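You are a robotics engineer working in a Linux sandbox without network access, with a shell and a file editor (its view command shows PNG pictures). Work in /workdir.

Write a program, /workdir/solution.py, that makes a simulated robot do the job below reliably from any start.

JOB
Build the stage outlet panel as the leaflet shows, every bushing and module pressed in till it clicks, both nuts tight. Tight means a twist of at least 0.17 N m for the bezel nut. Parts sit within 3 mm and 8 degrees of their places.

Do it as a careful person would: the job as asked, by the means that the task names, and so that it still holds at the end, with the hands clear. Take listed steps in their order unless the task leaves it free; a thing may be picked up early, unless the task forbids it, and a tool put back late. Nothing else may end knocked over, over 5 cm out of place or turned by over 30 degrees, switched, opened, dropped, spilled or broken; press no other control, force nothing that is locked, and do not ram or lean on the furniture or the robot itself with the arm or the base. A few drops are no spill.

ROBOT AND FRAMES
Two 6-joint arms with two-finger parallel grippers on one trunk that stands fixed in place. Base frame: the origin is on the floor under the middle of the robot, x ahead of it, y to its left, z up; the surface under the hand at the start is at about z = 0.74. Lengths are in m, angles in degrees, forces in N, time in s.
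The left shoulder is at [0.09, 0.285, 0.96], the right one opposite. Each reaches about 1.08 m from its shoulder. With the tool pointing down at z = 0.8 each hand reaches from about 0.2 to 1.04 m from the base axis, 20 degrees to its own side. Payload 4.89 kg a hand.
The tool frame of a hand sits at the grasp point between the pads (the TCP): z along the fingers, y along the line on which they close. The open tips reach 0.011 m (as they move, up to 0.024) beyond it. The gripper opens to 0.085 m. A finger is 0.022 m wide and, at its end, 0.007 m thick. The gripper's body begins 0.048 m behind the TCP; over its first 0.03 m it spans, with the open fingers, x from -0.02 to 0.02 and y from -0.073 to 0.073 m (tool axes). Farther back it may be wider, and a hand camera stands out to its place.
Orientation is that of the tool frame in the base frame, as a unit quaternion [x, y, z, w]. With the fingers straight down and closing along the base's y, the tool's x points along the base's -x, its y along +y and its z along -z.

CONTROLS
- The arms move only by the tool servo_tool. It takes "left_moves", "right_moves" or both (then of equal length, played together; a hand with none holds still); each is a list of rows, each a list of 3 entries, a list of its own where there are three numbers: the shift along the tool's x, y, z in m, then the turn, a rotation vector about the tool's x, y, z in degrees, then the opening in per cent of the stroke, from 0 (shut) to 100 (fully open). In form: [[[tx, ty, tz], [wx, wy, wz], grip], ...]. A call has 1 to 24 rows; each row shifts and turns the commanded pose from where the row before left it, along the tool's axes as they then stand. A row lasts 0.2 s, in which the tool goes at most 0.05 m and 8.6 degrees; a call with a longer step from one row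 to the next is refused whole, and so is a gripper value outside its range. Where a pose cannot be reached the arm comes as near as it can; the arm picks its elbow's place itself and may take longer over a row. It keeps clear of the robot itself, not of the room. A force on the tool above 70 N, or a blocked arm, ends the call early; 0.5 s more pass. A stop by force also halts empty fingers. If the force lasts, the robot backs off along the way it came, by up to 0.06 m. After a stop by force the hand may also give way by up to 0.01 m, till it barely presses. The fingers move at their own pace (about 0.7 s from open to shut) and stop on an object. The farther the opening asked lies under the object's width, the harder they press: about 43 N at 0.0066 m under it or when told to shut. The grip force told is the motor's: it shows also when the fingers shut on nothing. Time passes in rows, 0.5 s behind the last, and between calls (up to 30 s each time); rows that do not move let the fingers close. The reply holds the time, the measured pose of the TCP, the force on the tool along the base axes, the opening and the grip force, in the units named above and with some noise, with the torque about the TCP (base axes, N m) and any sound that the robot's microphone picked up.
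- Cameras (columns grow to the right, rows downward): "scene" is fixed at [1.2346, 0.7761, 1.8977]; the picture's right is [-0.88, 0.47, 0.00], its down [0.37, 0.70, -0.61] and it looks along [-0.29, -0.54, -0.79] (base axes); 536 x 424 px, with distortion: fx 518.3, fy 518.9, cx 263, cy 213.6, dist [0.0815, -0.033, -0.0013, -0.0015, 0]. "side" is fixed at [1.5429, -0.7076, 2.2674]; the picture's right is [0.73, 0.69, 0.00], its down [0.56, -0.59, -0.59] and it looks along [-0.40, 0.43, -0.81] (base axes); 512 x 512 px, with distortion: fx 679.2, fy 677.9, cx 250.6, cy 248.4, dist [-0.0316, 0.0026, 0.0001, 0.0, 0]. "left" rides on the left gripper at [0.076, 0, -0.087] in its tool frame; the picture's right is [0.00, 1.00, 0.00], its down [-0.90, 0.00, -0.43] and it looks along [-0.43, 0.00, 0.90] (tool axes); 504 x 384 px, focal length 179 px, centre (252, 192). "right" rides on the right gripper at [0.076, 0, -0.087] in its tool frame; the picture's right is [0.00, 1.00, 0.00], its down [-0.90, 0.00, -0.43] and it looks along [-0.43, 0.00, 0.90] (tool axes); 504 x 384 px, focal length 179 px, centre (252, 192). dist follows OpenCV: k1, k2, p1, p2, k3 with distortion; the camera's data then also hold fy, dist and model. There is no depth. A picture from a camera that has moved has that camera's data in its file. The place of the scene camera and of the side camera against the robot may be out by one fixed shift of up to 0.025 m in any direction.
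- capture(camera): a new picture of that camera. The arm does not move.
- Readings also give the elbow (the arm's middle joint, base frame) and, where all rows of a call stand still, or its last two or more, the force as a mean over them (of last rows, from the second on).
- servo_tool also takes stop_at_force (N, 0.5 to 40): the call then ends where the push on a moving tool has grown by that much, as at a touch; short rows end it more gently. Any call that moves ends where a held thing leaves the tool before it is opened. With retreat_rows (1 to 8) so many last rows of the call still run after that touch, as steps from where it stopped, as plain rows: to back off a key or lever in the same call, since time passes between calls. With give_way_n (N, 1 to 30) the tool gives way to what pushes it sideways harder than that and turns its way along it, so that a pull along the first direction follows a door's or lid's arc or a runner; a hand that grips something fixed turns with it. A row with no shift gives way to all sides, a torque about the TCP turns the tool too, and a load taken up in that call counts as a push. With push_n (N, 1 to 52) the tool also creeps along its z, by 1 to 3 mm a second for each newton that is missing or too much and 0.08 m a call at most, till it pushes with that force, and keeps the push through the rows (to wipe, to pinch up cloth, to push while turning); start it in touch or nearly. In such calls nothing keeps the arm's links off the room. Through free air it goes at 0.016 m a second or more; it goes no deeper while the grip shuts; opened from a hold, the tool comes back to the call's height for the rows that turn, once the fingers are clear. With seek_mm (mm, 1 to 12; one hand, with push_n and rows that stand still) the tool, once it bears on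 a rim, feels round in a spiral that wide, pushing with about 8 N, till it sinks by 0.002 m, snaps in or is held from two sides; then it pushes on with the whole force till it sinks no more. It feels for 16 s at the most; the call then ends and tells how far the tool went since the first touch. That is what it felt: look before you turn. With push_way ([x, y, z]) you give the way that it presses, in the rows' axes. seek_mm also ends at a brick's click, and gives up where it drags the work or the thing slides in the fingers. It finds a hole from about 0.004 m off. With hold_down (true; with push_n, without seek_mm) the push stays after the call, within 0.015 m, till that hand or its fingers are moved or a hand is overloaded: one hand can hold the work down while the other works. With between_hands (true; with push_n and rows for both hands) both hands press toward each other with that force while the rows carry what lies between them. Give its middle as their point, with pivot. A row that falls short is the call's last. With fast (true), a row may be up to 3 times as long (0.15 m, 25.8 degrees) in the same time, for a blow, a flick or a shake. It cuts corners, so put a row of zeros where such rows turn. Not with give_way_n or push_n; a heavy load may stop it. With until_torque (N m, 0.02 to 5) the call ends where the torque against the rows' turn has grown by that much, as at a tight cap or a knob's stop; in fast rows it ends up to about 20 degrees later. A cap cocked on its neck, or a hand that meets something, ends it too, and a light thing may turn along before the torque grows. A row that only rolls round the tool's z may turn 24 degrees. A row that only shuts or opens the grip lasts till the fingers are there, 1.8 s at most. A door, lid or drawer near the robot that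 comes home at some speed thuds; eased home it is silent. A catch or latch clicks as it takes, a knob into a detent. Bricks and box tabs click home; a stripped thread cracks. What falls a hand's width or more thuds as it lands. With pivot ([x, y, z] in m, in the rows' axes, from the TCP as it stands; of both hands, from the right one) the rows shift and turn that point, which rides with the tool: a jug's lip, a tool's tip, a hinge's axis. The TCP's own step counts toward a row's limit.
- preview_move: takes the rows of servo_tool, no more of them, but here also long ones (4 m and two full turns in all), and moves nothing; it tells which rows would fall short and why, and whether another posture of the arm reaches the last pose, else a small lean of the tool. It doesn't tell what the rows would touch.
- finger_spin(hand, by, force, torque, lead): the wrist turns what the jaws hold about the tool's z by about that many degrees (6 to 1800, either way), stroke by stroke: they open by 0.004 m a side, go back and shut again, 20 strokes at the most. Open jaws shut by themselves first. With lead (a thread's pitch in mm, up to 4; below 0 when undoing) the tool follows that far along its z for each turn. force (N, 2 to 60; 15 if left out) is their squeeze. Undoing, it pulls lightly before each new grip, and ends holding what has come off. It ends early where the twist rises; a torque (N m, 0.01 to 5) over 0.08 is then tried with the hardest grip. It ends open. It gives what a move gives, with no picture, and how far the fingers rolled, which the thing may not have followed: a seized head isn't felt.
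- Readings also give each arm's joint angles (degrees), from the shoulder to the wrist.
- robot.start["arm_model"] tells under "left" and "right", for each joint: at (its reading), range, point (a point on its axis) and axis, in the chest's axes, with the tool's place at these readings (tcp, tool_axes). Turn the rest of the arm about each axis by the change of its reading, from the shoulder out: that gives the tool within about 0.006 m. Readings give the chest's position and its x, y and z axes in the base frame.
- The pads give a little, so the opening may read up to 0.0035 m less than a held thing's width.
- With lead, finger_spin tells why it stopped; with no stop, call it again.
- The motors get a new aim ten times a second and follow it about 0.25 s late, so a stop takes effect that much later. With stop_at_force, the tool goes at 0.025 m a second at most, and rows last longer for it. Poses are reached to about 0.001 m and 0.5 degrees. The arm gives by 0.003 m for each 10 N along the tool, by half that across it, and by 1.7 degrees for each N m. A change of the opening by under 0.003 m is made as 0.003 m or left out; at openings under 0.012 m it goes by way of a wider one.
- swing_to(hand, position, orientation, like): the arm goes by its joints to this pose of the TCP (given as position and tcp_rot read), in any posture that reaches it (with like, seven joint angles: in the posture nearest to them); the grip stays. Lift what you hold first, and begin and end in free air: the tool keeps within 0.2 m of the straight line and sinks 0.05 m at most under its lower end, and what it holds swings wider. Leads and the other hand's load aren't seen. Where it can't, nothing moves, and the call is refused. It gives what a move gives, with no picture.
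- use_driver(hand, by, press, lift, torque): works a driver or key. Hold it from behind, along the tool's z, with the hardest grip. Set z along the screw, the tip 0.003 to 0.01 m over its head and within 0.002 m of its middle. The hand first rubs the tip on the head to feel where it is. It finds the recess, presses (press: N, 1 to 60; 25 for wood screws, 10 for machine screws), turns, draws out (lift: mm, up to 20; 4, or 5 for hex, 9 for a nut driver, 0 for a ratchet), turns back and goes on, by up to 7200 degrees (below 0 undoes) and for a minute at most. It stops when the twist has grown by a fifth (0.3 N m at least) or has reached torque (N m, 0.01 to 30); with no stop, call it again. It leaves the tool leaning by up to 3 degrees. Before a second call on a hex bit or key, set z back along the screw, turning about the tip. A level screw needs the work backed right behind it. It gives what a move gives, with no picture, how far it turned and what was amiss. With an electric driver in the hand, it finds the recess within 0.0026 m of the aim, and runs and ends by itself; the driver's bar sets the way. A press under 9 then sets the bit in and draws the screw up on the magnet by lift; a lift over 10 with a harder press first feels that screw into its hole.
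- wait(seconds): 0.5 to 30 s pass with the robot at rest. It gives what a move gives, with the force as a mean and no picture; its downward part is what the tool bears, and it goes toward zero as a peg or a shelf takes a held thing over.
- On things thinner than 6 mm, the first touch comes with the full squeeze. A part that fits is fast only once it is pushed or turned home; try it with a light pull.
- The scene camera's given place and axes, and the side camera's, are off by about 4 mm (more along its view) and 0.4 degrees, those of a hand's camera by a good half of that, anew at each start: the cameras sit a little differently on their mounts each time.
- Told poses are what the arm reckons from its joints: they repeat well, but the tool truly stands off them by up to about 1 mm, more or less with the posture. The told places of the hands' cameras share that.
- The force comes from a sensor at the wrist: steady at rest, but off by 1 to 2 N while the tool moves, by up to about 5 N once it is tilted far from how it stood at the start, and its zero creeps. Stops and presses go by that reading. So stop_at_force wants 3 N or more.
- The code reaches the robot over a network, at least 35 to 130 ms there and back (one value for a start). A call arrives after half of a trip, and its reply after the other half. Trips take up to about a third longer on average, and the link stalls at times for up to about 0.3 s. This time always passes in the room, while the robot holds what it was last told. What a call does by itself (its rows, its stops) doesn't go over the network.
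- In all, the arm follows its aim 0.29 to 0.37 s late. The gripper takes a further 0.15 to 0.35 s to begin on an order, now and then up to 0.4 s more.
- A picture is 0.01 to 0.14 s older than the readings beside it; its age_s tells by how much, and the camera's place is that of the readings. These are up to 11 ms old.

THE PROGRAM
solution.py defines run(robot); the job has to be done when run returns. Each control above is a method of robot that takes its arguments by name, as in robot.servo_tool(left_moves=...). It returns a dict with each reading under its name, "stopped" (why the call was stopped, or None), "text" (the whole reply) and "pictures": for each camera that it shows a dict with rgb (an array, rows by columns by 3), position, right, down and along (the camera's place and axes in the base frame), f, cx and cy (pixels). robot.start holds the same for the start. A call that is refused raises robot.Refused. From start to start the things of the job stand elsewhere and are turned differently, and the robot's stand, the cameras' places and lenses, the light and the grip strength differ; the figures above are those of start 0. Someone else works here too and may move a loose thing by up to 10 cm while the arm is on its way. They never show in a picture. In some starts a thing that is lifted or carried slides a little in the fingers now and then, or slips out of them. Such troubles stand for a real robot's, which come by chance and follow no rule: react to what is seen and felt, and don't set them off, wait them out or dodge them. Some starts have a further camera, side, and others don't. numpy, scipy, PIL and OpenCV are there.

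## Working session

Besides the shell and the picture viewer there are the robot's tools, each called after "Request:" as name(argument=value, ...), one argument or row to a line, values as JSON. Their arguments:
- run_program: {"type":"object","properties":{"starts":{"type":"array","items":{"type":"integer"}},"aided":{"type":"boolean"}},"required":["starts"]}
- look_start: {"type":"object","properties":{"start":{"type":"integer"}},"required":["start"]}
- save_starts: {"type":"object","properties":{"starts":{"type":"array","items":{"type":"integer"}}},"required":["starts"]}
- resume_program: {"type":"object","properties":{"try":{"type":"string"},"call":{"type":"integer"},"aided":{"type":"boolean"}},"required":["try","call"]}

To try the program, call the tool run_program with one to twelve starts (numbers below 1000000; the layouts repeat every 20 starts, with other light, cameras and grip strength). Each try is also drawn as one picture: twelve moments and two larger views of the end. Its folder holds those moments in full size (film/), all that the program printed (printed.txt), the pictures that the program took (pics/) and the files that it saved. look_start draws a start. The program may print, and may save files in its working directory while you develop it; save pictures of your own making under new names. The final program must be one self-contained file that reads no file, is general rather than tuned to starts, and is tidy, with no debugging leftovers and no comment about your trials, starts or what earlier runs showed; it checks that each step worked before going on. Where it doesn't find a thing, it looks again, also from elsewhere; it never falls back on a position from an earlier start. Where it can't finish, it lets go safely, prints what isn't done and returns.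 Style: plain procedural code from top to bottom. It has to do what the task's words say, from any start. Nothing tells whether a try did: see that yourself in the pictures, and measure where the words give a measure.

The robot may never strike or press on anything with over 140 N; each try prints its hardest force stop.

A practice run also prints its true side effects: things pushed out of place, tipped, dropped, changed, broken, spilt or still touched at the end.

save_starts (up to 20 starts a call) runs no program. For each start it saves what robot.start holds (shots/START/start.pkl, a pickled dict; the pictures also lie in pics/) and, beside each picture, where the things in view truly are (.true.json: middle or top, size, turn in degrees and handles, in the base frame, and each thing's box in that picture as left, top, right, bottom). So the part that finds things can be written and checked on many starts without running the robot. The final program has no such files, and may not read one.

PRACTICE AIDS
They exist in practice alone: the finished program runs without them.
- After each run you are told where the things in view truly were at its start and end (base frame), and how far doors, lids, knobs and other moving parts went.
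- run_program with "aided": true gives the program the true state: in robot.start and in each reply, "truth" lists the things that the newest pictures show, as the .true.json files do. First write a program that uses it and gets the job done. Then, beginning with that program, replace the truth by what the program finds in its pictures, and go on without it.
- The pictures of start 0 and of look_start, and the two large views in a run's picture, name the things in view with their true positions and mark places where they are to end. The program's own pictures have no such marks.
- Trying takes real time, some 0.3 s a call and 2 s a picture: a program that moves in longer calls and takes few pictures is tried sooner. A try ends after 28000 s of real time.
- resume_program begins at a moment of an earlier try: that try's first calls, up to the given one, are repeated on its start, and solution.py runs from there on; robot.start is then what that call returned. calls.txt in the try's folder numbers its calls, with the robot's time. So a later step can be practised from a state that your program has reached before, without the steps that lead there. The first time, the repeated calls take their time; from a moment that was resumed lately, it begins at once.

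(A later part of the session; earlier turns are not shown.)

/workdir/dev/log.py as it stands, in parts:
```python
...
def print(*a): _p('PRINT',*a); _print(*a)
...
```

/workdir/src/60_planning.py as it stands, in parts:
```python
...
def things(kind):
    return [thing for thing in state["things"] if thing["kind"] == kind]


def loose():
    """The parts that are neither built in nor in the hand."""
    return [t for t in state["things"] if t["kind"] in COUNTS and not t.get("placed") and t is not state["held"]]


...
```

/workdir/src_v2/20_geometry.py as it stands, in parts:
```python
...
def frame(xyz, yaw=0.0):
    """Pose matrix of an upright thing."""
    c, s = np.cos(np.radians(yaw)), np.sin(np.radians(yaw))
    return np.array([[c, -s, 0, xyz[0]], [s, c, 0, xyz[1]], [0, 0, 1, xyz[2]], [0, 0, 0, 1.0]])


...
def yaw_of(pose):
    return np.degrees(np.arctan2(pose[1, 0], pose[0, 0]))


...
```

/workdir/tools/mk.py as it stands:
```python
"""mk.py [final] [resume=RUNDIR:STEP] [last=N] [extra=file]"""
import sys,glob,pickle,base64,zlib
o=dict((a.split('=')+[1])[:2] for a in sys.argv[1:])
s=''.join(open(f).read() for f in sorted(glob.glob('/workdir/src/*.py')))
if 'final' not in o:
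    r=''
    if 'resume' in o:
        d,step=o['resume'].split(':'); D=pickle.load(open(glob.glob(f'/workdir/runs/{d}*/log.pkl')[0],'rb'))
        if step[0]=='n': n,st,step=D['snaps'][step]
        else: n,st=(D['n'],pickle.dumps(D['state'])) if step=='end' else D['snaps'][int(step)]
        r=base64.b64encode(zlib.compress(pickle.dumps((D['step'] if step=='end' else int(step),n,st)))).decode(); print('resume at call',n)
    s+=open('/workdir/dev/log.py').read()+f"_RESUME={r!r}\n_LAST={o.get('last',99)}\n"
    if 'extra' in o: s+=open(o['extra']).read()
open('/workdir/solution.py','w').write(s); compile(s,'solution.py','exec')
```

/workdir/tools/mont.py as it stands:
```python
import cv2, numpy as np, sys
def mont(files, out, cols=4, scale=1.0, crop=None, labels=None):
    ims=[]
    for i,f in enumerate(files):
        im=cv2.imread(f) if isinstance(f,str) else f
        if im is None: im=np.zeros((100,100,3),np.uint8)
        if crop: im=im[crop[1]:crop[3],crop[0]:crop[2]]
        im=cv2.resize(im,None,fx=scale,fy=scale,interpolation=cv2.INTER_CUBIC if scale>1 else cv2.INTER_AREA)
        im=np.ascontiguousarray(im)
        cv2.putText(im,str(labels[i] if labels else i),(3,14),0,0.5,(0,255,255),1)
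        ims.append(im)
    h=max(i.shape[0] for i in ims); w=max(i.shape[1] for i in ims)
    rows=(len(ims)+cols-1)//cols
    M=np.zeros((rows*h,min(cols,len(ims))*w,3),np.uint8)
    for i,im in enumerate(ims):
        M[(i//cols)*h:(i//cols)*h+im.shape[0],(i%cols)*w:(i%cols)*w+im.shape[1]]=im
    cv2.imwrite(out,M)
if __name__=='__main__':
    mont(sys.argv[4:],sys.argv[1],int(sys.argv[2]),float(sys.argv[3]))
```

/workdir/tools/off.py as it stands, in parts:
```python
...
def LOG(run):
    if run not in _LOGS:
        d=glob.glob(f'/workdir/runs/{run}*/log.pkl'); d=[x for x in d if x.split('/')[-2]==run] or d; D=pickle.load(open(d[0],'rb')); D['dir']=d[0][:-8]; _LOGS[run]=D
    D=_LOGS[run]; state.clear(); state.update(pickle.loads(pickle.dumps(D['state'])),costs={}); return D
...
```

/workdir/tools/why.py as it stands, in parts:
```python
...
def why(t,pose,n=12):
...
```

```bash
cd /workdir && cat dev/log.py dev/drop.py tools/off.py tools/ed.py tools/why.py tools/st.sh tools/sum.sh tools/pv.py; ls runs | tail -30
```

```text
# ================= development logging (not part of the final program)
import pickle as _pk, time as _time, traceback as _tb, sys as _sys, base64 as _b64, zlib as _zl
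np.set_printoptions(precision=1,suppress=True,linewidth=200)
_D={'n':0,'views':[],'log':[],'snaps':{},'lines':[],'step':0}
_NAMES={'cable bushing':'bushing','barrier strip':'strip','power faceplate':'power plate','audio faceplate':'audio plate','data faceplate':'data plate','panel bezel':'bezel','bezel nut':'nut'}
def _p(*a): _D['lines'].append(' '.join(str(x) for x in a))
def _ps(T): return f"{T[:3,3]} y{yaw_of(T):.1f} t{tilt_of(T):.1f}"
def _six(T): return np.r_[T[:3,3],Rotation.from_matrix(T[:3,:3]).as_rotvec(degrees=True)]
def _truth(kind,pose):
    h=max(p[4] for p in MODELS[kind])/2; c=apply(pose,[0,0,h])
    ts=[t for t in state['readings'].get('truth') or [] if _NAMES.get(t['name'],t['name'])==kind]
    if not ts: return ''
    t=min(ts,key=lambda t:norm(np.array(t['centre'])*1000-c))
    return f" TRUE-est {np.array(t['centre'])*1000-c} yaw {t['yaw']-(0 if kind=='strip' else 90)} tilt {t['tilt']}"
_note=note
def note(r):
    _D['n']+=1; _D['log'].append({k:v for k,v in r.items() if k!='pictures'}|{'n':_D['n']})
    _note(r)
    if 'fingers rolled' in r['text']: _line('SPIN',state['active'])
    return r
_KNOWN=('t:','left_','right_','chest','left joints allow','right joints allow')
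def _line(tag,hand):
    r=state['readings']; extra=[l for l in r['text'].split('\n') if not l.startswith(_KNOWN)]
    q=tool_coordinates(hand,tool(hand)); e=q-tool_coordinates(hand,state['aim'][hand]); held=state['held']
    _p(f"  #{_D['n']} t{r['t']} {tag} {hand[0]} {q} e{e[:3]} F{force_on(hand)} T{r[hand+'_wrist_torque']} op {opening_of(hand):.1f}/{r[hand+'_grip_force']}",*extra,_truth(held['kind'],tool(hand)@held['in hand']) if held else '')
_move=move
def move(hand,*a,**k):
    o=_move(hand,*a,**k); _line(_sys._getframe(1).f_code.co_name,hand); return o
_look=look
def look(hand):
    v=_look(hand); v['n']=_D['n']
    _D['views'].append({k:v[k] for k in ('hand','told','pose','f','tool','opening','n')}|{'truth':state['readings'].get('truth'),'things':[dict(t) for t in state['things']],'held':state['held'] and dict(state['held'])})
    return v
_fit=fit
def fit(views,model,pose,*a,**k):
    T,q=_fit(views,model,pose,*a,**k); kind=([n for n in MODELS if MODELS[n] is model]+['?'])[0]
    who=_sys._getframe(1).f_code.co_name
    if who=='recognise' or (who=='check_hold' and len(a)>2): return T,q
    _p(f"    fit/{who} {kind} {[v.get('n') for v in views]} {_ps(T)} d{_six(inv(pose)@T)} q{q:.2f}"+(_truth(kind,T) if kind!='?' else ''))
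    _D.setdefault('fits',[]).append((who,kind,[v.get('n') for v in views],pose,T,q))
    return T,q
_plan=plan
def plan(thing,*a,**k):
    t0=_time.time(); o=_plan(thing,*a,**k); c=o[0]; h=c.get('hand')
    _p(f"PLAN {thing['kind']} at {_ps(thing['pose'])} cost {c['cost']:.1f} {h} last {o[1]} ({_time.time()-t0:.1f}s)",*([f"w{c['hold'][1]}",tool_coordinates(h,c['start']@c['hold'][0]),tool_coordinates(h,c['end']@c['hold'][0])] if h else []))
    return o
_recognise=recognise
def recognise(views,thing,seed):
    t0=_time.time(); s,T=_recognise(views,thing,seed)
    _p(f"RECOG {thing['kind']} {[v.get('n') for v in views]} seed {_ps(seed)} -> {_ps(T)} score {s:.2f} ({_time.time()-t0:.1f}s)"+_truth(thing['kind'],T))
    _D.setdefault('recog',[]).append(([v.get('n') for v in views],[i for i,t in enumerate(state['things']) if t is thing][0],seed,T,s))
    return s,T
_check_hold=check_hold
def check_hold(hand,*a):
    t=state['held']; b=t['in hand']; v=_check_hold(hand,*a); m=MODELS[t['kind']]; d=middle_of(m,t['pose'])-middle_of(m,v['tool']@b)
    if norm(d)>1.2: _p(f"SLID {t['kind']} [{v['n']}] by {d} rot {_six(t['in hand']@inv(b))[3:]}"+_truth(t['kind'],t['pose']))
    return v
_print=print
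def print(*a): _p('PRINT',*a); _print(*a)
_persist=persist
def persist(step,*a):
    if step is withdraw: return _persist(step,*a)
    if step is not survey: _D['step']+=1
    if _D['step']<_D.get('from',0): return True
    if _D['step']>_LAST: raise KeyboardInterrupt
    _D['snaps'][_D['step']]=(_D['n'],_pk.dumps(_state()))
    _p(f"=== step {_D['step']} {a[0] if step is mount else step.__name__} at call {_D['n']} real {_time.time()-_D['t0']:.0f}s")
    return _persist(step,*a)
def _state(): return {k:v for k,v in state.items() if k not in('robot','readings','costs')}
_search=search
def search(thing):
    _D['snaps'][f"n{_D['n']}"]=(_D['n'],_pk.dumps(_state()),_D['step']); _p(f"SEARCH {thing['kind']} from {_ps(thing['pose'])} at n{_D['n']}")
    _D['searches']=_D.get('searches',[])+[_D['step']]
    if _D['searches'].count(_D['step'])>_MAXSEARCH: raise KeyboardInterrupt
    return _search(thing)
_MAXSEARCH=4
_run=run
def run(robot):
    _D['t0']=_time.time()
    try:
        if _RESUME:
            _D['from'],_D['n'],s=_pk.loads(_zl.decompress(_b64.b64decode(_RESUME)))
            state.update(_pk.loads(s)); state.update(robot=robot,readings=dict(robot.start),costs={})
            (globals().get('experiment') or build)()
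        else: _run(robot)
    except KeyboardInterrupt: _print('cut at step',_D['step'])
    except Exception as e:
        _p(_tb.format_exc()); _print('EXC',repr(e),'step',_D['step'])
    _p(f"END real {_time.time()-_D['t0']:.0f}s")
    open('log.txt','w').write('\n'.join(_D['lines'])+'\n'); _D['state']=_state()
    _pk.dump(_D,open('log.pkl','wb'))
_KINDS=globals().get('_KINDS') or list(COUNTS)
_m2=move; _dropped=set()
def move(hand,*poses,**k):
    fr=_sys._getframe(1); t=state['held']
    if t and fr.f_code.co_name=='travel' and fr.f_back.f_code.co_name=='insert' and t['kind'] in _KINDS and _D['step'] not in _dropped:
        _dropped.add(_D['step']); rng=np.random.default_rng(int(abs(state['box']['left'][0,3])*1e6)%99991+_D['step'])
        n=int(rng.integers(1,max(2,len(poses)-1)))
        _m2(hand,*poses[:n],step=20); _move(hand,*poses[n:n+3],opening=t['width']+9,step=20,still=1)
        _p('DROP',t['kind'],_ps(tool(hand)@t['in hand'])); lose(hand)
    o=_move(hand,*poses,**k); _line(fr.f_code.co_name,hand); return o
_pp=persist; _print=lambda *a:None
def persist(step,*a):
    if step is not mount: return _pp(step,*a)
    try: ok=_pp(step,*a)
    except KeyboardInterrupt:
        if _D['step']>_LAST: raise
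        ok=False
    except Exception:
        _p(_tb.format_exc().replace('Traceback','TRACE')); ok=False
    if not ok:
        _p('FAILED',a[0])
        try: free_hand()
        except RuntimeError: pass
        ts=[t for t in loose() if t['kind']==a[0] and 'in hand' in t]
        for t in ts[:1]: t['placed']=True; t['astray']=False
        if 'plate' in a[0] or a[0] in ('bezel','nut'): raise KeyboardInterrupt
    return True
import os; os.environ['OMP_NUM_THREADS']=os.environ['OPENBLAS_NUM_THREADS']='1'
import sys,glob,json,pickle,itertools,time; sys.path.insert(0,'/workdir/tools')
for f in sorted(glob.glob('/workdir/src/*.py')): exec(compile(open(f).read(),f,'exec'))
from mont import mont
np.set_printoptions(precision=2,suppress=True,linewidth=170,legacy='1.25')
NAMES={'cable bushing':'bushing','barrier strip':'strip','power faceplate':'power plate','audio faceplate':'audio plate','data faceplate':'data plate','panel bezel':'bezel','bezel nut':'nut'}
def true_things(truth):
    out=[]
    for t in truth or []:
        k=NAMES.get(t['name'],t['name']); c=np.array(t['centre'])*1000
        out.append((k,frame((c[0],c[1],t['foot_top_z'][0]*1000),t['yaw']-(0 if k=='strip' else 90))))
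    return out
def survey_views(run,s):
    state.clear(); state.update(mount={h:np.eye(4) for h in SIDE},things=[],table=740.0); state['table colour']={}
    raw=pickle.load(open(f'/workdir/runs/{run:03d}_start{s}/views.pkl','rb'))
    vs=[make_view(r['hand'],r['rgb'],r['told'],r['f'],(252,192),r['tool'],r['opening']) for r in raw]
    tt={}
    for r in raw:
        for k,p in true_things(r['truth']): tt[(k,*p[:2,3])]=(k,p)
    return vs,list(tt.values())
def draw(view,model,pose,size=400,pad=8,others=()):
    p,t=visible_edges(view,model,pose,others,2.0); px=project(view,apply(pose,p))
    if len(px)==0: return np.zeros((size,size,3),np.uint8)
    c=(px.min(0)+px.max(0))/2; k=size/((px.max(0)-px.min(0)).max()+2*pad)
    M=np.array([[k,0,size/2-k*c[0]],[0,k,size/2-k*c[1]]])
    im=cv2.warpAffine(view['rgb'][:,:,::-1],M,(size,size),flags=cv2.INTER_CUBIC)
    for q in (px-c)*k+size/2: cv2.circle(im,(int(round(q[0])),int(round(q[1]))),1,(255,0,255),-1)
    return im
_LOGS={}
def LOG(run):
    if run not in _LOGS:
        d=glob.glob(f'/workdir/runs/{run}*/log.pkl'); d=[x for x in d if x.split('/')[-2]==run] or d; D=pickle.load(open(d[0],'rb')); D['dir']=d[0][:-8]; _LOGS[run]=D
    D=_LOGS[run]; state.clear(); state.update(pickle.loads(pickle.dumps(D['state'])),costs={}); return D
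def VIEW(run,n):
    D=LOG(run); r=[v for v in D['views'] if v['n']==n][0]
    k=[v['n'] for v in D['views']].index(n)
    fs=[f for f in sorted(glob.glob(D['dir']+'/pics/*.png'),key=lambda f:int(f.split('/')[-1].split('_')[0]))][-len(D['views']):]
    v=make_view(r['hand'],cv2.imread(fs[k])[:,:,::-1].copy(),r['told'],r['f'],(252,192),r['tool'],r['opening'])
    v['n']=n; v['things']=r['things']; v['truth']=r['truth']; v['held']=r['held']; v['file']=fs[k]; state['things']=[dict(t) for t in r['things']]
    state['held']=r['held'] and [t for t in state['things'] if (t['pose']==r['held']['pose']).all()][0]
    return v
def crop(view,point,half=40,size=400,gain=1.0):
    c=project(view,np.array([point]))[0]; k=size/(2*half)
    im=cv2.warpAffine(view['rgb'][:,:,::-1],np.array([[k,0,size/2-k*c[0]],[0,k,size/2-k*c[1]]]),(size,size),flags=cv2.INTER_CUBIC)
    return np.clip(im*gain,0,255).astype('u1')
def shape_fit(make,p0,items,iters=6,cal=False,sp=(5,5,0.01,0,0,5),prior=0.3):
    """items: [views,T]"""
    p=np.array(p0,float); items=[[v,T] for v,T in items]
    for it in range(iters):
        A=[];B=[];Q=[]
        for item in items:
            if cal:
                state['mount'][item[0][0]['hand']]=np.eye(4); MODELS['box']=make(p)
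                if it in (0,2,4): item[1]=calibrate(item[0][0]['hand'],item[0],item[1])
            else: item[1],q=fit(item[0],make(p),item[1],sp); Q.append(q)
        for vs,T in items:
            JJ=[];PP=[];bb=[]
            for v in vs:
                pts,tan=visible_edges(v,make(p),T)
                if len(pts)<8: continue
                found,nor,w=match_edges(v,T,pts,tan,3 if it<3 and not cal else 2)
                res=lambda v,T,P:((project(v,apply(T,P))-found)*nor).sum(1)
                base=res(v,T,pts); m0=make(p)
                def edge_d(pr):
                    side=abs(prism_distance(pr[:3]+(-999,999)+pr[5:],pts))
                    return np.where(side<1e-6,abs(prism_distance(pr,pts)),9+side)+9*(pr[7]=='plain')
                own=np.argmin([edge_d(pr) for pr in m0],0); J=[]
                for i in range(len(p)):
                    m1=make(p+0.01*np.eye(len(p))[i]); P=pts.copy()
                    for j,(a,b) in enumerate(zip(m0,m1)):
                        s=own==j
                        P[s,0]=(P[s,0]-a[5])*b[1]/a[1]+b[5];P[s,1]=(P[s,1]-a[6])*b[2]/a[2]+b[6]
                        P[s,2]=(P[s,2]-a[3])*((b[4]-b[3])/(a[4]-a[3]) if a[4]>a[3] else 1)+b[3]
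                    J.append((res(v,T,P)-base)/0.01)
                Jp=[(res(v,T@twist(0.01*np.eye(6)[i]),pts)-base)/0.01 for i in ((0,1,2,5) if cal else [i for i in range(6) if sp[i]>0.1])]
                if cal: Jp+=[(res({**v,'pose':v['pose']@twist(0.01*np.eye(6)[i])},T,pts)-base)/0.01 for i in range(6)]
                ww=np.sqrt(w/(1+(base/(1.0 if it<3 else 0.6))**2))[:,None]
                JJ.append(np.array(J).T*ww);PP.append(np.array(Jp).T*ww);bb.append(base*ww[:,0])
            J=np.vstack(JJ);Jp=np.vstack(PP);b=np.concatenate(bb); pi=np.linalg.pinv(Jp,1e-4)
            A.append(J-Jp@(pi@J));B.append(b-Jp@(pi@b))
        A=np.vstack(A);B=np.concatenate(B)
        p-=np.linalg.solve(A.T@A+np.eye(len(p))*prior,A.T@B)
    print(p,'q',np.round(Q,2)); return p,items
import glob
def ed(n,*pairs):
    p=glob.glob(f'/workdir/src/{n}_*.py')[0]; s=open(p).read()
    for a,b in zip(pairs[::2],pairs[1::2]):
        assert s.count(a)==1,(n,s.count(a),a)
        s=s.replace(a,b)
    open(p,'w').write(s)
def gaps_of(hand,at):
    b,st,links=arm_posture(hand,at); L=things('leaflet')[0]
    points = np.linspace([link[0] for link in links], [link[1] for link in links], 20)
    return (distance(MODELS["leaflet"], L["pose"], points.reshape(-1, 3)).reshape(20, -1)-[l[2] for l in links]).min(0).round(0)
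def why(t,pose,n=12):
    rows=[]
    for h in holds(t['kind'],t['pose']):
        for turn in ALIKE.get(t['kind'],[0]):
            for hand in SIDE:
                at=pose@turned(turn)@h[0]; b,st,links=arm_posture(hand,at)
                if st<812 and at[2,2]<-0.45:
                    pts=apply(raised(at,3),hand_skin(h[1]+5)); g=gaps_of(hand,at)
                    rows.append((min(g.min(),40)+min(room(pts,t),3)*10,f"{hand} w{h[1]} {tool_coordinates(hand,at).round(0)} bear {b:.0f} stretch {st:.0f} gaps {g} low {min(e[2]-r for _,e,r in links)-740:.0f} strain {strain(hand,at):.1f} {strain(hand,raised(at,93)):.1f} room {room(pts,t):.1f}"))
    for r in sorted(rows,reverse=True)[:n]: print(r[1])
#!/bin/bash
# st.sh RUN STEP [width]
d=/workdir/runs/$1; [ -d $d ] || d=$(ls -d /workdir/runs/$1* | head -1)
awk -v s="$2" '/^=== step/{p=($3==s)} /^Traceback/{p=0} p' $d/log.txt | sed -E 's/ +/ /g; s/\[ /[/g; s/ \]/]/g; s/TRUE-est/TE/; s/; the commanded pose[a-z ,'"'"']*//' | cut -c1-${3:-230}
#!/bin/bash
# sum.sh RUNPREFIX [pattern]
for d in /workdir/runs/$1*; do echo "## $(basename $d)"; grep -E "${2:-^(DROP|RECOG|PRINT|FAILED|SLID|.*Error)}" $d/log.txt | grep -vE "slipped out|score (0\.|1\.[01])" | sed -E 's/ +/ /g; s/\[ /[/g; s/ \]/]/g; s/TRUE-est/TE/; s/PRINT Trying again: /! /; s/RECOG [a-z ]+\[[0-9, ]*\] seed .* -> /R /; s/ \([0-9.]+s\)//; s/([0-9])\.[0-9]?([] ]|$)/\1\2/g; s/-0([] ])/0\1/g' | cut -c1-150 | awk '/^DROP/{n=0} n++<6 || /^FAILED/' | tr '\n' '|' | sed 's/|DROP/\nDROP/g'; echo; done
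"""pv.py RUN n n n ... : montage of views"""
exec(open('/workdir/tools/off.py').read())
ims=[]
for n in sys.argv[2:]:
    im=VIEW(sys.argv[1],int(n))['rgb'][:,:,::-1].copy(); cv2.putText(im,n,(4,16),0,0.6,(0,0,255),2); ims.append(im)
c=min(3,len(ims)) if len(ims)!=4 else 2
while len(ims)%c: ims.append(ims[0]*0)
cv2.imwrite('/workdir/v/a.png',np.vstack([np.hstack(ims[i:i+c]) for i in range(0,len(ims),c)]))
011_start0
012_start1
012_start10
012_start2
012_start3
012_start4
012_start5
012_start6
012_start7
012_start8
012_start9
013_start0
014_start0
015_start0
016_start1
016_start7
017_start7
018_start1
018_start10
018_start11
018_start2
018_start3
018_start7
018_start8
018_start9
019_start8
020_start12
020_start13
020_start15
020_start16
```

```bash
cd /workdir && cp -r src src_v3 && python3 tools/mk.py
```

```text
(no output)
```

Request:
run_program(
  starts=[2,9,0,4,5,6,14,17,18,19],
  aided=true,
)

```text
start 2: the program ran to its end; ended at 1399 s after 554 calls; force stops 0; side effects: none; picture: runs/021_start2/film.png
truly, at the start (base frame, m): barrier strip middle [0.935, -0.275, 0.765], turned 90.0 degrees; barrier strip middle [0.895, -0.275, 0.765], turned 90.0 degrees; power faceplate middle [0.872, 0.295, 0.751], turned 92.0 degrees; audio faceplate middle [0.989, 0.391, 0.751], turned 97.0 degrees; data faceplate middle [0.925, 0.191, 0.751], turned 71.0 degrees; panel bezel middle [0.768, -0.338, 0.745], turned 91.0 degrees; cable bushing middle [0.857, -0.14, 0.749], turned 118.0 degrees; cable bushing middle [0.712, -0.089, 0.749], turned 76.0 degrees; cable bushing middle [0.753, 0.035, 0.749], turned 65.0 degrees; power module middle [0.736, 0.19, 0.756], turned 85.0 degrees; power module middle [0.652, 0.201, 0.756],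 turned 115.0 degrees; audio module middle [0.799, 0.17, 0.756], turned 117.0 degrees; audio module middle [0.827, 0.373, 0.756], turned 65.0 degrees; audio module middle [0.76, 0.251, 0.756], turned 76.0 degrees; audio module middle [0.663, 0.315, 0.756], turned 105.0 degrees; data module middle [0.816, 0.421, 0.756], turned 85.0 degrees
truly, at the end (base frame, m): barrier strip middle [0.865, -0.031, 0.776], turned 0.0 degrees; barrier strip middle [0.865, 0.031, 0.776], turned 0.0 degrees; power faceplate middle [0.864, -0.062, 0.802], turned 90.0 degrees; audio faceplate middle [0.866, -0.001, 0.801], turned 90.0 degrees; data faceplate middle [0.865, 0.061, 0.801], turned 90.0 degrees; panel bezel middle [0.864, 0.001, 0.805], turned 90.0 degrees; cable bushing middle [0.865, 0.0, 0.757], turned 88.0 degrees; cable bushing middle [0.865, -0.062, 0.757], turned -28.0 degrees; cable bushing middle [0.865, 0.062, 0.757], turned -25.0 degrees; power module middle [0.9, -0.062, 0.795], turned 90.0 degrees; power module middle [0.828, -0.062, 0.795], turned 90.0 degrees; audio module middle [0.901, -0.016, 0.795], turned 90.0 degrees; audio module middle [0.83, 0.013, 0.795], turned 90.0 degrees; audio module middle [0.902, 0.013, 0.795], turned 90.0 degrees; audio module middle [0.829, -0.016, 0.795], turned 89.0 degrees; data module middle [0.829, 0.062, 0.794], turned 90.0 degrees
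Trying again: a part has been moved.
The panel is built and both nuts are tight.

start 9: the program ran to its end; ended at 1430 s after 572 calls; force stops 0; side effects: none; picture: runs/021_start9/film.png
truly, at the start (base frame, m): barrier strip middle [0.935, -0.275, 0.765], turned 90.0 degrees; barrier strip middle [0.895, -0.275, 0.765], turned 90.0 degrees; power faceplate middle [0.91, 0.304, 0.751], turned 95.0 degrees; audio faceplate middle [0.876, 0.433, 0.751], turned 82.0 degrees; data faceplate middle [0.939, 0.202, 0.751], turned 77.0 degrees; panel bezel middle [0.728, -0.331, 0.745], turned 93.0 degrees; cable bushing middle [0.739, -0.136, 0.749], turned 82.0 degrees; cable bushing middle [0.753, -0.019, 0.749], turned 92.0 degrees; cable bushing middle [0.679, -0.029, 0.749], turned 82.0 degrees; power module middle [0.813, 0.186, 0.756], turned 114.0 degrees; power module middle [0.693, 0.193, 0.756], turned 83.0 degrees; audio module middle [0.72, 0.117, 0.756], turned 65.0 degrees; audio module middle [0.754, 0.31, 0.756], turned 65.0 degrees; audio module middle [0.803, 0.323, 0.756], turned 105.0 degrees; audio module middle [0.755, 0.24, 0.756], turned 107.0 degrees; data module middle [0.672, 0.308, 0.756], turned 71.0 degrees
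truly, at the end (base frame, m): barrier strip middle [0.865, -0.031, 0.776], turned 0.0 degrees; barrier strip middle [0.864, 0.031, 0.775], turned 0.0 degrees; power faceplate middle [0.866, -0.062, 0.801], turned 90.0 degrees; audio faceplate middle [0.866, -0.001, 0.801], turned 90.0 degrees; data faceplate middle [0.866, 0.062, 0.801], turned 90.0 degrees; panel bezel middle [0.865, -0.001, 0.805], turned 90.0 degrees; cable bushing middle [0.865, -0.062, 0.757], turned 171.0 degrees; cable bushing middle [0.865, 0.062, 0.757], turned 2.0 degrees; cable bushing middle [0.865, 0.0, 0.757], turned 7.0 degrees; power module middle [0.83, -0.062, 0.795], turned 90.0 degrees; power module middle [0.902, -0.062, 0.795], turned 90.0 degrees; audio module middle [0.902, -0.016, 0.795], turned 91.0 degrees; audio module middle [0.83, -0.016, 0.795], turned 91.0 degrees; audio module middle [0.83, 0.013, 0.795], turned 90.0 degrees; audio module middle [0.902, 0.013, 0.795], turned 90.0 degrees; data module middle [0.902, 0.062, 0.795], turned 90.0 degrees
Trying again: the bezel slipped out of the fingers.
The panel is built and both nuts are tight.

start 0: the program ran to its end; ended at 2199 s after 855 calls; force stops 0; side effects: none; picture: runs/021_start0/film.png
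truly, at the start (base frame, m): barrier strip middle [0.935, -0.275, 0.765], turned 90.0 degrees; barrier strip middle [0.895, -0.275, 0.765], turned 90.0 degrees; power faceplate middle [0.875, 0.294, 0.751], turned 86.0 degrees; audio faceplate middle [0.927, 0.426, 0.751], turned 122.0 degrees; data faceplate middle [0.934, 0.185, 0.751], turned 76.0 degrees; panel bezel middle [0.762, -0.283, 0.745], turned 85.0 degrees; cable bushing middle [0.682, 0.051, 0.749], turned 59.0 degrees; cable bushing middle [0.72, -0.024, 0.749], turned 120.0 degrees; cable bushing middle [0.743, 0.094, 0.749], turned 113.0 degrees; power module middle [0.732, 0.158, 0.756], turned 92.0 degrees; power module middle [0.675, 0.185, 0.756], turned 90.0 degrees; audio module middle [0.803, 0.184, 0.756], turned 108.0 degrees; audio module middle [0.769, 0.239, 0.756], turned 93.0 degrees; audio module middle [0.668, 0.261, 0.756], turned 60.0 degrees; audio module middle [0.756, 0.315, 0.756], turned 83.0 degrees; data module middle [0.819, 0.398, 0.756], turned 106.0 degrees
truly, at the end (base frame, m): barrier strip middle [0.866, -0.031, 0.776], turned 0.0 degrees; barrier strip middle [0.865, 0.031, 0.775], turned 0.0 degrees; power faceplate middle [0.865, -0.062, 0.801], turned 90.0 degrees; audio faceplate middle [0.865, -0.001, 0.801], turned 90.0 degrees; data faceplate middle [0.864, 0.062, 0.801], turned 90.0 degrees; panel bezel middle [0.762, -0.283, 0.745], turned 85.0 degrees; cable bushing middle [0.865, -0.062, 0.757], turned 149.0 degrees; cable bushing middle [0.865, 0.0, 0.757], turned 105.0 degrees; cable bushing middle [0.865, 0.062, 0.757], turned 23.0 degrees; power module middle [0.732, 0.158, 0.756], turned 92.0 degrees; power module middle [0.675, 0.185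, 0.756], turned 90.0 degrees; audio module middle [0.901, -0.015, 0.795], turned 90.0 degrees; audio module middle [0.864, 0.201, 0.752], turned 69.0 degrees; audio module middle [0.829, -0.016, 0.795], turned 90.0 degrees; audio module middle [0.901, 0.014, 0.795], turned 91.0 degrees; data module middle [0.819, 0.398, 0.756], turned 106.0 degrees
Trying again: the bushing slipped out of the fingers.
Trying again: the bushing is not where it was.
Trying again: the audio module slipped out of the fingers.
Trying again: the audio module is not where it was.
Trying again: the audio module is not where it was.
Trying again: the audio module is not where it was.
Not done: audio module, data module, data module, power module, power module, bezel, nut, nut, tightening the nuts.

start 4: the program ran to its end; ended at 1401 s after 594 calls; force stops 0; side effects: none; picture: runs/021_start4/film.png
truly, at the start (base frame, m): barrier strip middle [0.935, -0.275, 0.765], turned 90.0 degrees; barrier strip middle [0.895, -0.275, 0.765], turned 90.0 degrees; power faceplate middle [0.951, 0.276, 0.751], turned 82.0 degrees; audio faceplate middle [0.923, 0.416, 0.751], turned 90.0 degrees; data faceplate middle [0.885, 0.185, 0.751], turned 84.0 degrees; panel bezel middle [0.748, -0.328, 0.745], turned 80.0 degrees; cable bushing middle [0.779, -0.092, 0.749], turned 75.0 degrees; cable bushing middle [0.728, -0.076, 0.749], turned 93.0 degrees; cable bushing middle [0.713, -0.005, 0.749], turned 123.0 degrees; power module middle [0.759, 0.138, 0.756], turned 119.0 degrees; power module middle [0.683, 0.183, 0.756], turned 73.0 degrees; audio module middle [0.81, 0.316, 0.756], turned 89.0 degrees; audio module middle [0.764, 0.328, 0.756], turned 60.0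 degrees; audio module middle [0.774, 0.219, 0.756], turned 88.0 degrees; audio module middle [0.674, 0.311, 0.756], turned 60.0 degrees; data module middle [0.658, 0.267, 0.756], turned 92.0 degrees
truly, at the end (base frame, m): barrier strip middle [0.864, -0.031, 0.776], turned 0.0 degrees; barrier strip middle [0.865, 0.031, 0.775], turned 0.0 degrees; power faceplate middle [0.865, -0.062, 0.801], turned 90.0 degrees; audio faceplate middle [0.866, 0.001, 0.802], turned 90.0 degrees; data faceplate middle [0.865, 0.061, 0.801], turned 91.0 degrees; panel bezel middle [0.864, 0.001, 0.805], turned 90.0 degrees; cable bushing middle [0.865, 0.0, 0.757], turned 120.0 degrees; cable bushing middle [0.865, -0.062, 0.757], turned -177.0 degrees; cable bushing middle [0.865, 0.062, 0.757], turned 34.0 degrees; power module middle [0.901, -0.061, 0.795], turned 90.0 degrees; power module middle [0.829, -0.062, 0.795], turned 90.0 degrees; audio module middle [0.902, 0.015, 0.795], turned 92.0 degrees; audio module middle [0.83, -0.014, 0.795], turned 90.0 degrees; audio module middle [0.902, -0.014, 0.795], turned 90.0 degrees; audio module middle [0.83, 0.015, 0.795], turned 89.0 degrees; data module middle [0.829, 0.061, 0.795], turned 90.0 degrees
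The panel is built and both nuts are tight.

start 5: the program ran to its end; ended at 1388 s after 539 calls; force stops 0; side effects: none; picture: runs/021_start5/film.png
truly, at the start (base frame, m): barrier strip middle [0.935, -0.275, 0.765], turned 90.0 degrees; barrier strip middle [0.895, -0.275, 0.765], turned 90.0 degrees; power faceplate middle [0.89, 0.295, 0.751], turned 90.0 degrees; audio faceplate middle [0.954, 0.405, 0.751], turned 115.0 degrees; data faceplate middle [0.942, 0.21, 0.751], turned 97.0 degrees; panel bezel middle [0.747, -0.272, 0.745], turned 86.0 degrees; cable bushing middle [0.775, -0.105, 0.749], turned 112.0 degrees; cable bushing middle [0.771, -0.023, 0.749], turned 90.0 degrees; cable bushing middle [0.724, 0.063, 0.749], turned 95.0 degrees; power module middle [0.75, 0.153, 0.756], turned 76.0 degrees; power module middle [0.671, 0.119, 0.756], turned 94.0 degrees; audio module middle [0.779, 0.23, 0.756], turned 119.0 degrees; audio module middle [0.641, 0.244, 0.756], turned 68.0 degrees; audio module middle [0.672, 0.191, 0.756], turned 91.0 degrees; audio module middle [0.68, 0.324, 0.756], turned 60.0 degrees; data module middle [0.832, 0.435, 0.756], turned 67.0 degrees
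truly, at the end (base frame, m): barrier strip middle [0.865, -0.031, 0.775], turned 0.0 degrees; barrier strip middle [0.865, 0.031, 0.775], turned 0.0 degrees; power faceplate middle [0.865, -0.061, 0.801], turned 90.0 degrees; audio faceplate middle [0.866, 0.0, 0.801], turned 90.0 degrees; data faceplate middle [0.866, 0.062, 0.801], turned 90.0 degrees; panel bezel middle [0.864, 0.0, 0.805], turned 90.0 degrees; cable bushing middle [0.865, 0.0, 0.757], turned 157.0 degrees; cable bushing middle [0.865, -0.062, 0.757], turned 180.0 degrees; cable bushing middle [0.865, 0.062, 0.757], turned 6.0 degrees; power module middle [0.901, -0.061, 0.795], turned 90.0 degrees; power module middle [0.829, -0.062, 0.795], turned 91.0 degrees; audio module middle [0.902, -0.015, 0.795], turned 90.0 degrees; audio module middle [0.902, 0.014, 0.795], turned 89.0 degrees; audio module middle [0.83, -0.015, 0.795], turned 90.0 degrees; audio module middle [0.83, 0.014, 0.795], turned 89.0 degrees; data module middle [0.83, 0.062, 0.795], turned 90.0 degrees
The panel is built and both nuts are tight.

start 6: the program ran to its end; ended at 752 s after 353 calls; force stops 1, the hardest at 86 N; side effects: none; picture: runs/021_start6/film.png
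truly, at the start (base frame, m): barrier strip middle [0.935, -0.275, 0.765], turned 90.0 degrees; barrier strip middle [0.895, -0.275, 0.765], turned 90.0 degrees; power faceplate middle [0.875, 0.294, 0.751], turned 87.0 degrees; audio faceplate middle [0.943, 0.375, 0.751], turned 89.0 degrees; data faceplate middle [0.885, 0.196, 0.751], turned 97.0 degrees; panel bezel middle [0.73, -0.317, 0.745], turned 94.0 degrees; cable bushing middle [0.714, -0.051, 0.749], turned 80.0 degrees; cable bushing middle [0.766, -0.123, 0.749], turned 108.0 degrees; cable bushing middle [0.777, 0.015, 0.749], turned 93.0 degrees; power module middle [0.766, 0.125, 0.756], turned 95.0 degrees; power module middle [0.671, 0.127, 0.756], turned 67.0 degrees; audio module middle [0.734, 0.192, 0.756], turned 112.0 degrees; audio module middle [0.664, 0.196, 0.756], turned 95.0 degrees; audio module middle [0.769, 0.324, 0.756], turned 59.0 degrees; audio module middle [0.595, 0.285, 0.756], turned 118.0 degrees; data module middle [0.651, 0.268, 0.756], turned 75.0 degrees
truly, at the end (base frame, m): barrier strip middle [0.864, -0.031, 0.775], turned 0.0 degrees; barrier strip middle [0.864, 0.031, 0.776], turned 0.0 degrees; power faceplate middle [0.865, -0.061, 0.801], turned 90.0 degrees; audio faceplate middle [0.866, 0.0, 0.801], turned 90.0 degrees; data faceplate middle [0.864, 0.062, 0.801], turned 90.0 degrees; panel bezel middle [0.73, -0.317, 0.745], turned 94.0 degrees; cable bushing middle [0.865, 0.062, 0.757], turned -11.0 degrees; cable bushing middle [0.865, -0.062, 0.757], turned -162.0 degrees; power module middle [0.766, 0.125, 0.756], turned 95.0 degrees; power module middle [0.671, 0.127, 0.756], turned 67.0 degrees; audio module middle [0.902, -0.015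, 0.795], turned 91.0 degrees; audio module middle [0.83, -0.014, 0.795], turned 90.0 degrees; audio module middle [0.902, 0.014, 0.795], turned 90.0 degrees; audio module middle [0.572, 0.279, 0.752], turned 90.0 degrees; data module middle [0.651, 0.268, 0.756], turned 75.0 degrees; data module middle [0.761, 0.24, 0.756], turned 117.0 degrees
Trying again: the audio module slipped out of the fingers.
Trying again: the left arm did not get where it was sent.
Trying again: the left arm did not get where it was sent.
Trying again: the left arm did not get where it was sent.
Trying again: the left arm did not get where it was sent.
cut at step 12

start 14: the program ran to its end; ended at 1361 s after 550 calls; force stops 0; side effects: none; picture: runs/021_start14/film.png
truly, at the start (base frame, m): barrier strip middle [0.935, -0.275, 0.765], turned 90.0 degrees; barrier strip middle [0.895, -0.275, 0.765], turned 90.0 degrees; power faceplate middle [0.931, 0.304, 0.751], turned 91.0 degrees; audio faceplate middle [0.877, 0.435, 0.751], turned 69.0 degrees; data faceplate middle [0.908, 0.206, 0.751], turned 86.0 degrees; panel bezel middle [0.733, -0.341, 0.745], turned 86.0 degrees; cable bushing middle [0.737, -0.071, 0.749], turned 61.0 degrees; cable bushing middle [0.709, -0.005, 0.749], turned 78.0 degrees; cable bushing middle [0.757, 0.089, 0.749], turned 89.0 degrees; power module middle [0.76, 0.176, 0.756], turned 72.0 degrees; power module middle [0.694, 0.173, 0.756], turned 84.0 degrees; audio module middle [0.758, 0.24, 0.756], turned 127.0 degrees; audio module middle [0.654, 0.277, 0.756], turned 106.0 degrees; audio module middle [0.769, 0.311, 0.756], turned 69.0 degrees; audio module middle [0.605, 0.252, 0.756], turned 66.0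 degrees; data module middle [0.708, 0.315, 0.756], turned 114.0 degrees
truly, at the end (base frame, m): barrier strip middle [0.865, -0.031, 0.776], turned 0.0 degrees; barrier strip middle [0.864, 0.031, 0.775], turned 0.0 degrees; power faceplate middle [0.865, -0.061, 0.801], turned 91.0 degrees; audio faceplate middle [0.866, 0.0, 0.801], turned 90.0 degrees; data faceplate middle [0.865, 0.062, 0.801], turned 90.0 degrees; panel bezel middle [0.864, 0.0, 0.805], turned 90.0 degrees; cable bushing middle [0.865, -0.062, 0.758], turned 151.0 degrees; cable bushing middle [0.865, 0.0, 0.757], turned 137.0 degrees; cable bushing middle [0.865, 0.062, 0.757], turned -1.0 degrees; power module middle [0.829, -0.061, 0.795], turned 91.0 degrees; power module middle [0.901, -0.061, 0.795], turned 90.0 degrees; audio module middle [0.902, 0.015, 0.795], turned 90.0 degrees; audio module middle [0.83, -0.014, 0.795], turned 90.0 degrees; audio module middle [0.902, -0.014, 0.795], turned 90.0 degrees; audio module middle [0.83, 0.015, 0.795], turned 90.0 degrees; data module middle [0.901, 0.062, 0.795], turned 90.0 degrees
The panel is built and both nuts are tight.

start 17: the program ran to its end; ended at 1433 s after 569 calls; force stops 0; side effects: none; picture: runs/021_start17/film.png
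truly, at the start (base frame, m): barrier strip middle [0.935, -0.275, 0.765], turned 90.0 degrees; barrier strip middle [0.895, -0.275, 0.765], turned 90.0 degrees; power faceplate middle [0.973, 0.297, 0.751], turned 91.0 degrees; audio faceplate middle [0.935, 0.386, 0.751], turned 87.0 degrees; data faceplate middle [0.924, 0.186, 0.751], turned 87.0 degrees; panel bezel middle [0.712, -0.345, 0.745], turned 112.0 degrees; cable bushing middle [0.778, -0.071, 0.749], turned 105.0 degrees; cable bushing middle [0.719, -0.035, 0.749], turned 76.0 degrees; cable bushing middle [0.701, 0.051, 0.749], turned 63.0 degrees; power module middle [0.768, 0.194, 0.756], turned 89.0 degrees; power module middle [0.7, 0.184, 0.756], turned 95.0 degrees; audio module middle [0.772, 0.144, 0.756], turned 102.0 degrees; audio module middle [0.827, 0.347, 0.756], turned 120.0 degrees; audio module middle [0.695, 0.263, 0.756], turned 60.0 degrees; audio module middle [0.693, 0.325, 0.756], turned 85.0 degrees; data module middle [0.761, 0.321, 0.756], turned 108.0 degrees
truly, at the end (base frame, m): barrier strip middle [0.864, -0.03, 0.775], turned 0.0 degrees; barrier strip middle [0.864, 0.031, 0.776], turned 0.0 degrees; power faceplate middle [0.865, -0.062, 0.802], turned 90.0 degrees; audio faceplate middle [0.866, 0.002, 0.801], turned 90.0 degrees; data faceplate middle [0.865, 0.062, 0.801], turned 90.0 degrees; panel bezel middle [0.864, 0.001, 0.805], turned 90.0 degrees; cable bushing middle [0.865, -0.062, 0.757], turned 166.0 degrees; cable bushing middle [0.865, 0.062, 0.757], turned 155.0 degrees; power module middle [0.829, -0.062, 0.795], turned 90.0 degrees; power module middle [0.901, -0.062, 0.795], turned 90.0 degrees; audio module middle [0.902, -0.013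, 0.795], turned 90.0 degrees; audio module middle [0.902, 0.016, 0.795], turned 90.0 degrees; audio module middle [0.83, 0.016, 0.795], turned 90.0 degrees; audio module middle [0.83, -0.013, 0.795], turned 91.0 degrees; data module middle [0.901, 0.062, 0.794], turned 90.0 degrees; data module middle [0.829, 0.062, 0.794], turned 90.0 degrees
Trying again: the audio plate slipped out of the fingers.
The panel is built and both nuts are tight.

start 18: the program ran to its end; ended at 425 s after 164 calls; force stops 0; side effects: none; picture: runs/021_start18/film.png
truly, at the start (base frame, m): barrier strip middle [0.935, -0.275, 0.765], turned 90.0 degrees; barrier strip middle [0.895, -0.275, 0.765], turned 90.0 degrees; power faceplate middle [0.903, 0.297, 0.751], turned 89.0 degrees; audio faceplate middle [0.92, 0.403, 0.751], turned 91.0 degrees; data faceplate middle [0.92, 0.212, 0.751], turned 86.0 degrees; panel bezel middle [0.764, -0.29, 0.745], turned 82.0 degrees; cable bushing middle [0.731, -0.074, 0.749], turned 67.0 degrees; cable bushing middle [0.78, 0.001, 0.749], turned 104.0 degrees; cable bushing middle [0.77, 0.106, 0.749], turned 120.0 degrees; power module middle [0.739, 0.187, 0.756], turned 91.0 degrees; power module middle [0.675, 0.206, 0.756], turned 91.0 degrees; audio module middle [0.815, 0.187, 0.756], turned 82.0 degrees; audio module middle [0.792, 0.271, 0.756], turned 79.0 degrees; audio module middle [0.743, 0.272, 0.756], turned 81.0 degrees; audio module middle [0.623, 0.255, 0.756], turned 86.0 degrees; data module middle [0.694, 0.287, 0.756], turned 116.0 degrees
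truly, at the end (base frame, m): barrier strip middle [0.935, -0.275, 0.765], turned 90.0 degrees; barrier strip middle [0.895, -0.275, 0.765], turned 90.0 degrees; power faceplate middle [0.903, 0.297, 0.751], turned 89.0 degrees; audio faceplate middle [0.92, 0.403, 0.751], turned 91.0 degrees; data faceplate middle [0.92, 0.212, 0.751], turned 86.0 degrees; panel bezel middle [0.764, -0.29, 0.745], turned 82.0 degrees; cable bushing middle [0.865, -0.062, 0.757], turned 157.0 degrees; cable bushing middle [0.78, 0.001, 0.749], turned 104.0 degrees; cable bushing middle [0.865, 0.062, 0.757], turned 30.0 degrees; power module middle [0.739, 0.187, 0.756], turned 91.0 degrees; power module middle [0.675, 0.206, 0.756], turned 91.0 degrees; audio module middle [0.815, 0.187, 0.756], turned 82.0 degrees; audio module middle [0.792, 0.271, 0.756], turned 79.0 degrees; audio module middle [0.743, 0.272, 0.756], turned 81.0 degrees; audio module middle [0.623, 0.255, 0.756], turned 86.0 degrees; data module middle [0.694, 0.287, 0.756], turned 116.0 degrees
Trying again: there is no hold on the bushing.
Trying again: there is no hold on the bushing.
Trying again: there is no hold on the bushing.
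Trying again: there is no hold on the bushing.
Trying again: there is no hold on the bushing.
cut at step 3

start 19: the program ran to its end; ended at 1657 s after 772 calls; force stops 0; side effects: none; picture: runs/021_start19/film.png
truly, at the start (base frame, m): barrier strip middle [0.935, -0.275, 0.765], turned 90.0 degrees; barrier strip middle [0.895, -0.275, 0.765], turned 90.0 degrees; power faceplate middle [0.908, 0.307, 0.751], turned 89.0 degrees; audio faceplate middle [0.983, 0.415, 0.751], turned 115.0 degrees; data faceplate middle [0.92, 0.203, 0.751], turned 105.0 degrees; panel bezel middle [0.754, -0.33, 0.745], turned 90.0 degrees; cable bushing middle [0.745, -0.094, 0.749], turned 56.0 degrees; cable bushing middle [0.724, -0.024, 0.749], turned 117.0 degrees; cable bushing middle [0.73, 0.032, 0.749], turned 90.0 degrees; power module middle [0.781, 0.173, 0.756], turned 70.0 degrees; power module middle [0.719, 0.132, 0.756], turned 100.0 degrees; audio module middle [0.706, 0.205, 0.756], turned 83.0 degrees; audio module middle [0.801, 0.3, 0.756], turned 120.0 degrees; audio module middle [0.78, 0.239, 0.756], turned 117.0 degrees; audio module middle [0.722, 0.253, 0.756], turned 73.0 degrees; data module middle [0.763, 0.389, 0.756], turned 96.0 degrees
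truly, at the end (base frame, m): barrier strip middle [0.865, -0.031, 0.776], turned 0.0 degrees; barrier strip middle [0.865, 0.031, 0.775], turned 0.0 degrees; power faceplate middle [0.864, -0.062, 0.801], turned 90.0 degrees; audio faceplate middle [0.866, -0.001, 0.801], turned 90.0 degrees; data faceplate middle [0.866, 0.061, 0.801], turned 90.0 degrees; panel bezel middle [0.865, -0.001, 0.805], turned 90.0 degrees; cable bushing middle [0.865, -0.062, 0.757], turned 145.0 degrees; cable bushing middle [0.865, 0.0, 0.757], turned 74.0 degrees; cable bushing middle [0.865, 0.062, 0.757], turned 0.0 degrees; power module middle [0.828, -0.062, 0.795], turned 90.0 degrees; power module middle [0.9, -0.062, 0.795], turned 90.0 degrees; audio module middle [0.83, 0.014, 0.795], turned 90.0 degrees; audio module middle [0.902, 0.014, 0.795], turned 90.0 degrees; audio module middle [0.902, -0.015, 0.795], turned 90.0 degrees; audio module middle [0.83, -0.015, 0.795], turned 90.0 degrees; data module middle [0.83, 0.061, 0.795], turned 90.0 degrees
Trying again: the nut slipped out of the fingers.
Trying again: the nut slipped out of the fingers.
Trying again: the nut is not where it was.
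Not done: nut, tightening the nuts.
```

```bash
cd /workdir && tools/st.sh 021_start18 3 200 | grep -vE "travel|look_from" | head -12; cat > /tmp/a.py <<'E'
exec(open('/workdir/tools/off.py').read()); exec(open('/workdir/tools/why.py').read())
D=LOG('021_start18')
print(things('leaflet')[0]['pose'][:3,3], yaw_of(things('leaflet')[0]['pose']))
t=[t for t in loose() if t['kind']=='bushing'][0]
why(t,t['pose'],10)
print()
why(t,things('box')[0]['pose']@frame((0,0,8)),10)
E
python3 /tmp/a.py
```

```text
=== step 3 bushing at call 92 real 283s
PLAN bushing at [781. 1.1 740.] y0.0 t0.0 cost inf None last True (0.1s)
PRINT Trying again: there is no hold on the bushing.
 #93 t206.7 free_hand r [864.6 -61.5 825.1 89.8 0. 0.2] e[-0.2 0.1 -0.2] F[-0.4 0.2 -1.3] T[-0.03, -0.04, 0.0] op 40.8/0.0 
SEARCH bushing from [781. 1.1 740.] y0.0 t0.0 at n93
RECOG bushing [104, 107, 109] seed [783. 3.1 740.] y0.0 t0.0 -> [782.2 1.2 741.] y131.0 t3.0 score 1.48 (6.9s) TE [-1.7 -0.2 -1.] yaw 14.0 tilt 0
 fit/search bushing [104, 107, 109] [781.3 1.2 740.7] y131.0 t0.0 d[0.6 0.6 0.7 0. 0. 0.1] q0.83 TE [-1.3 -0.2 -0.7] yaw 14.0 tilt 0
PLAN bushing at [781.3 1.2 740.7] y131.0 t0.0 cost inf None last True (0.3s)
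PRINT Trying again: there is no hold on the bushing.
 #110 t257.8 free_hand l [734.9 39.6 811.6 139.9 0.1 -0.] e[-0.3 0.1 -0.5] F[-0.5 0.3 -0.1] T[-0.05, -0.06, 0.0] op 84.8/0.1 
SEARCH bushing from [781.3 1.2 740.7] y131.0 t0.0 at n110
RECOG bushing [122, 125, 127] seed [781.3 1.2 740.] y0.0 t0.0 -> [781.8 1.1 741.] y131.1 t1.8 score 1.50 (8.6s) TE [-1.5 -0.1 -1.] yaw 14.0 tilt 0
[638.  14. 745.] 0.0
right w30 [780.   1. 775. 174.   8.  -1.] bear 22 stretch 699 gaps [181. 162.  48.  77.  77.] low 196 strain 2.1 0.9 room -1.1
right w30 [780.   1. 775.  -6.   8.  -1.] bear 22 stretch 699 gaps [181. 162.  48.  77.  77.] low 196 strain 1.3 0.0 room -1.1
left w30 [780.   1. 775.  -6.   8.  -1.] bear -22 stretch 694 gaps [183. 160.  45.  76.  76.] low 195 strain 1.4 0.0 room -1.1
left w30 [ 780.    1.  775. -186.    8.   -1.] bear -22 stretch 694 gaps [183. 160.  45.  76.  76.] low 195 strain 2.4 1.0 room -1.1
left w30 [783.  20. 771.  84.  -7. -62.] bear -4 stretch 662 gaps [112. 107. 114.  68.  68.] low 77 strain 0.3 0.3 room -1.4
left w30 [783.  17. 773.  84.  -6. -54.] bear -6 stretch 663 gaps [127. 123. 107.  77.  77.] low 107 strain 0.3 0.3 room -1.5
left w30 [787.  16. 773.  69. -20. -51.] bear -6 stretch 724 gaps [ 92.  87. 109. 145. 145.] low 107 strain 0.1 0.1 room -1.6
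right w30 [784. -17. 771. -81.  -9.  61.] bear 4 stretch 672 gaps [116. 111. 139.  84.  84.] low 77 strain 0.2 0.2 room -1.6
right w30 [780.   1. 775. 189.   8.   1.] bear 22 stretch 695 gaps [183. 165.  49.  76.  76.] low 195 strain inf inf room -1.6
right w30 [780.   1. 775.   9.   8.   1.] bear 22 stretch 695 gaps [183. 165.  49.  76.  76.] low 195 strain 1.2 0.0 room -1.6

right w30 [868. -11. 782. 105. -10.  37.] bear 9 stretch 778 gaps [ 47.  42. 108. 198. 198.] low 164 strain 2.7 1.4 room 4.1
right w30 [868. -11. 782. -75. -10.  37.] bear 9 stretch 778 gaps [ 47.  42. 108. 198. 198.] low 164 strain 2.6 1.3 room 4.1
right w30 [867.  -8. 783. 105.  -8.  30.] bear 11 stretch 780 gaps [ 53.  48.  96. 199. 199.] low 183 strain 2.4 1.5 room 4.7
right w30 [867.  -8. 783. -75.  -8.  30.] bear 11 stretch 780 gaps [ 53.  48.  96. 199. 199.] low 183 strain 2.3 1.5 room 4.7
right w30 [866.  -5. 783. 105.  -6.  22.] bear 13 stretch 783 gaps [ 57.  51.  82. 199. 199.] low 198 strain 2.3 1.7 room 4.7
right w30 [866.  -5. 783. -75.  -6.  22.] bear 13 stretch 783 gaps [ 57.  51.  82. 199. 199.] low 198 strain 2.3 1.7 room 4.7
right w30 [866.  -3. 782. 105.  -4.  15.] bear 15 stretch 788 gaps [ 57.  49.  66. 196. 196.] low 209 strain 2.6 1.9 room 4.7
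right w30 [866.  -3. 782. -75.  -4.  15.] bear 15 stretch 788 gaps [ 57.  49.  66. 196. 196.] low 209 strain 2.6 1.9 room 4.7
right w30 [865. -14. 781. -90.  -0.  46.] bear 7 stretch 728 gaps [ 86.  81. 124. 140. 140.] low 128 strain 0.3 0.3 room 4.6
right w30 [865. -11. 782. -90.  -0.  39.] bear 9 stretch 735 gaps [ 91.  86. 114. 152. 152.] low 152 strain 0.4 0.4 room 4.7
```

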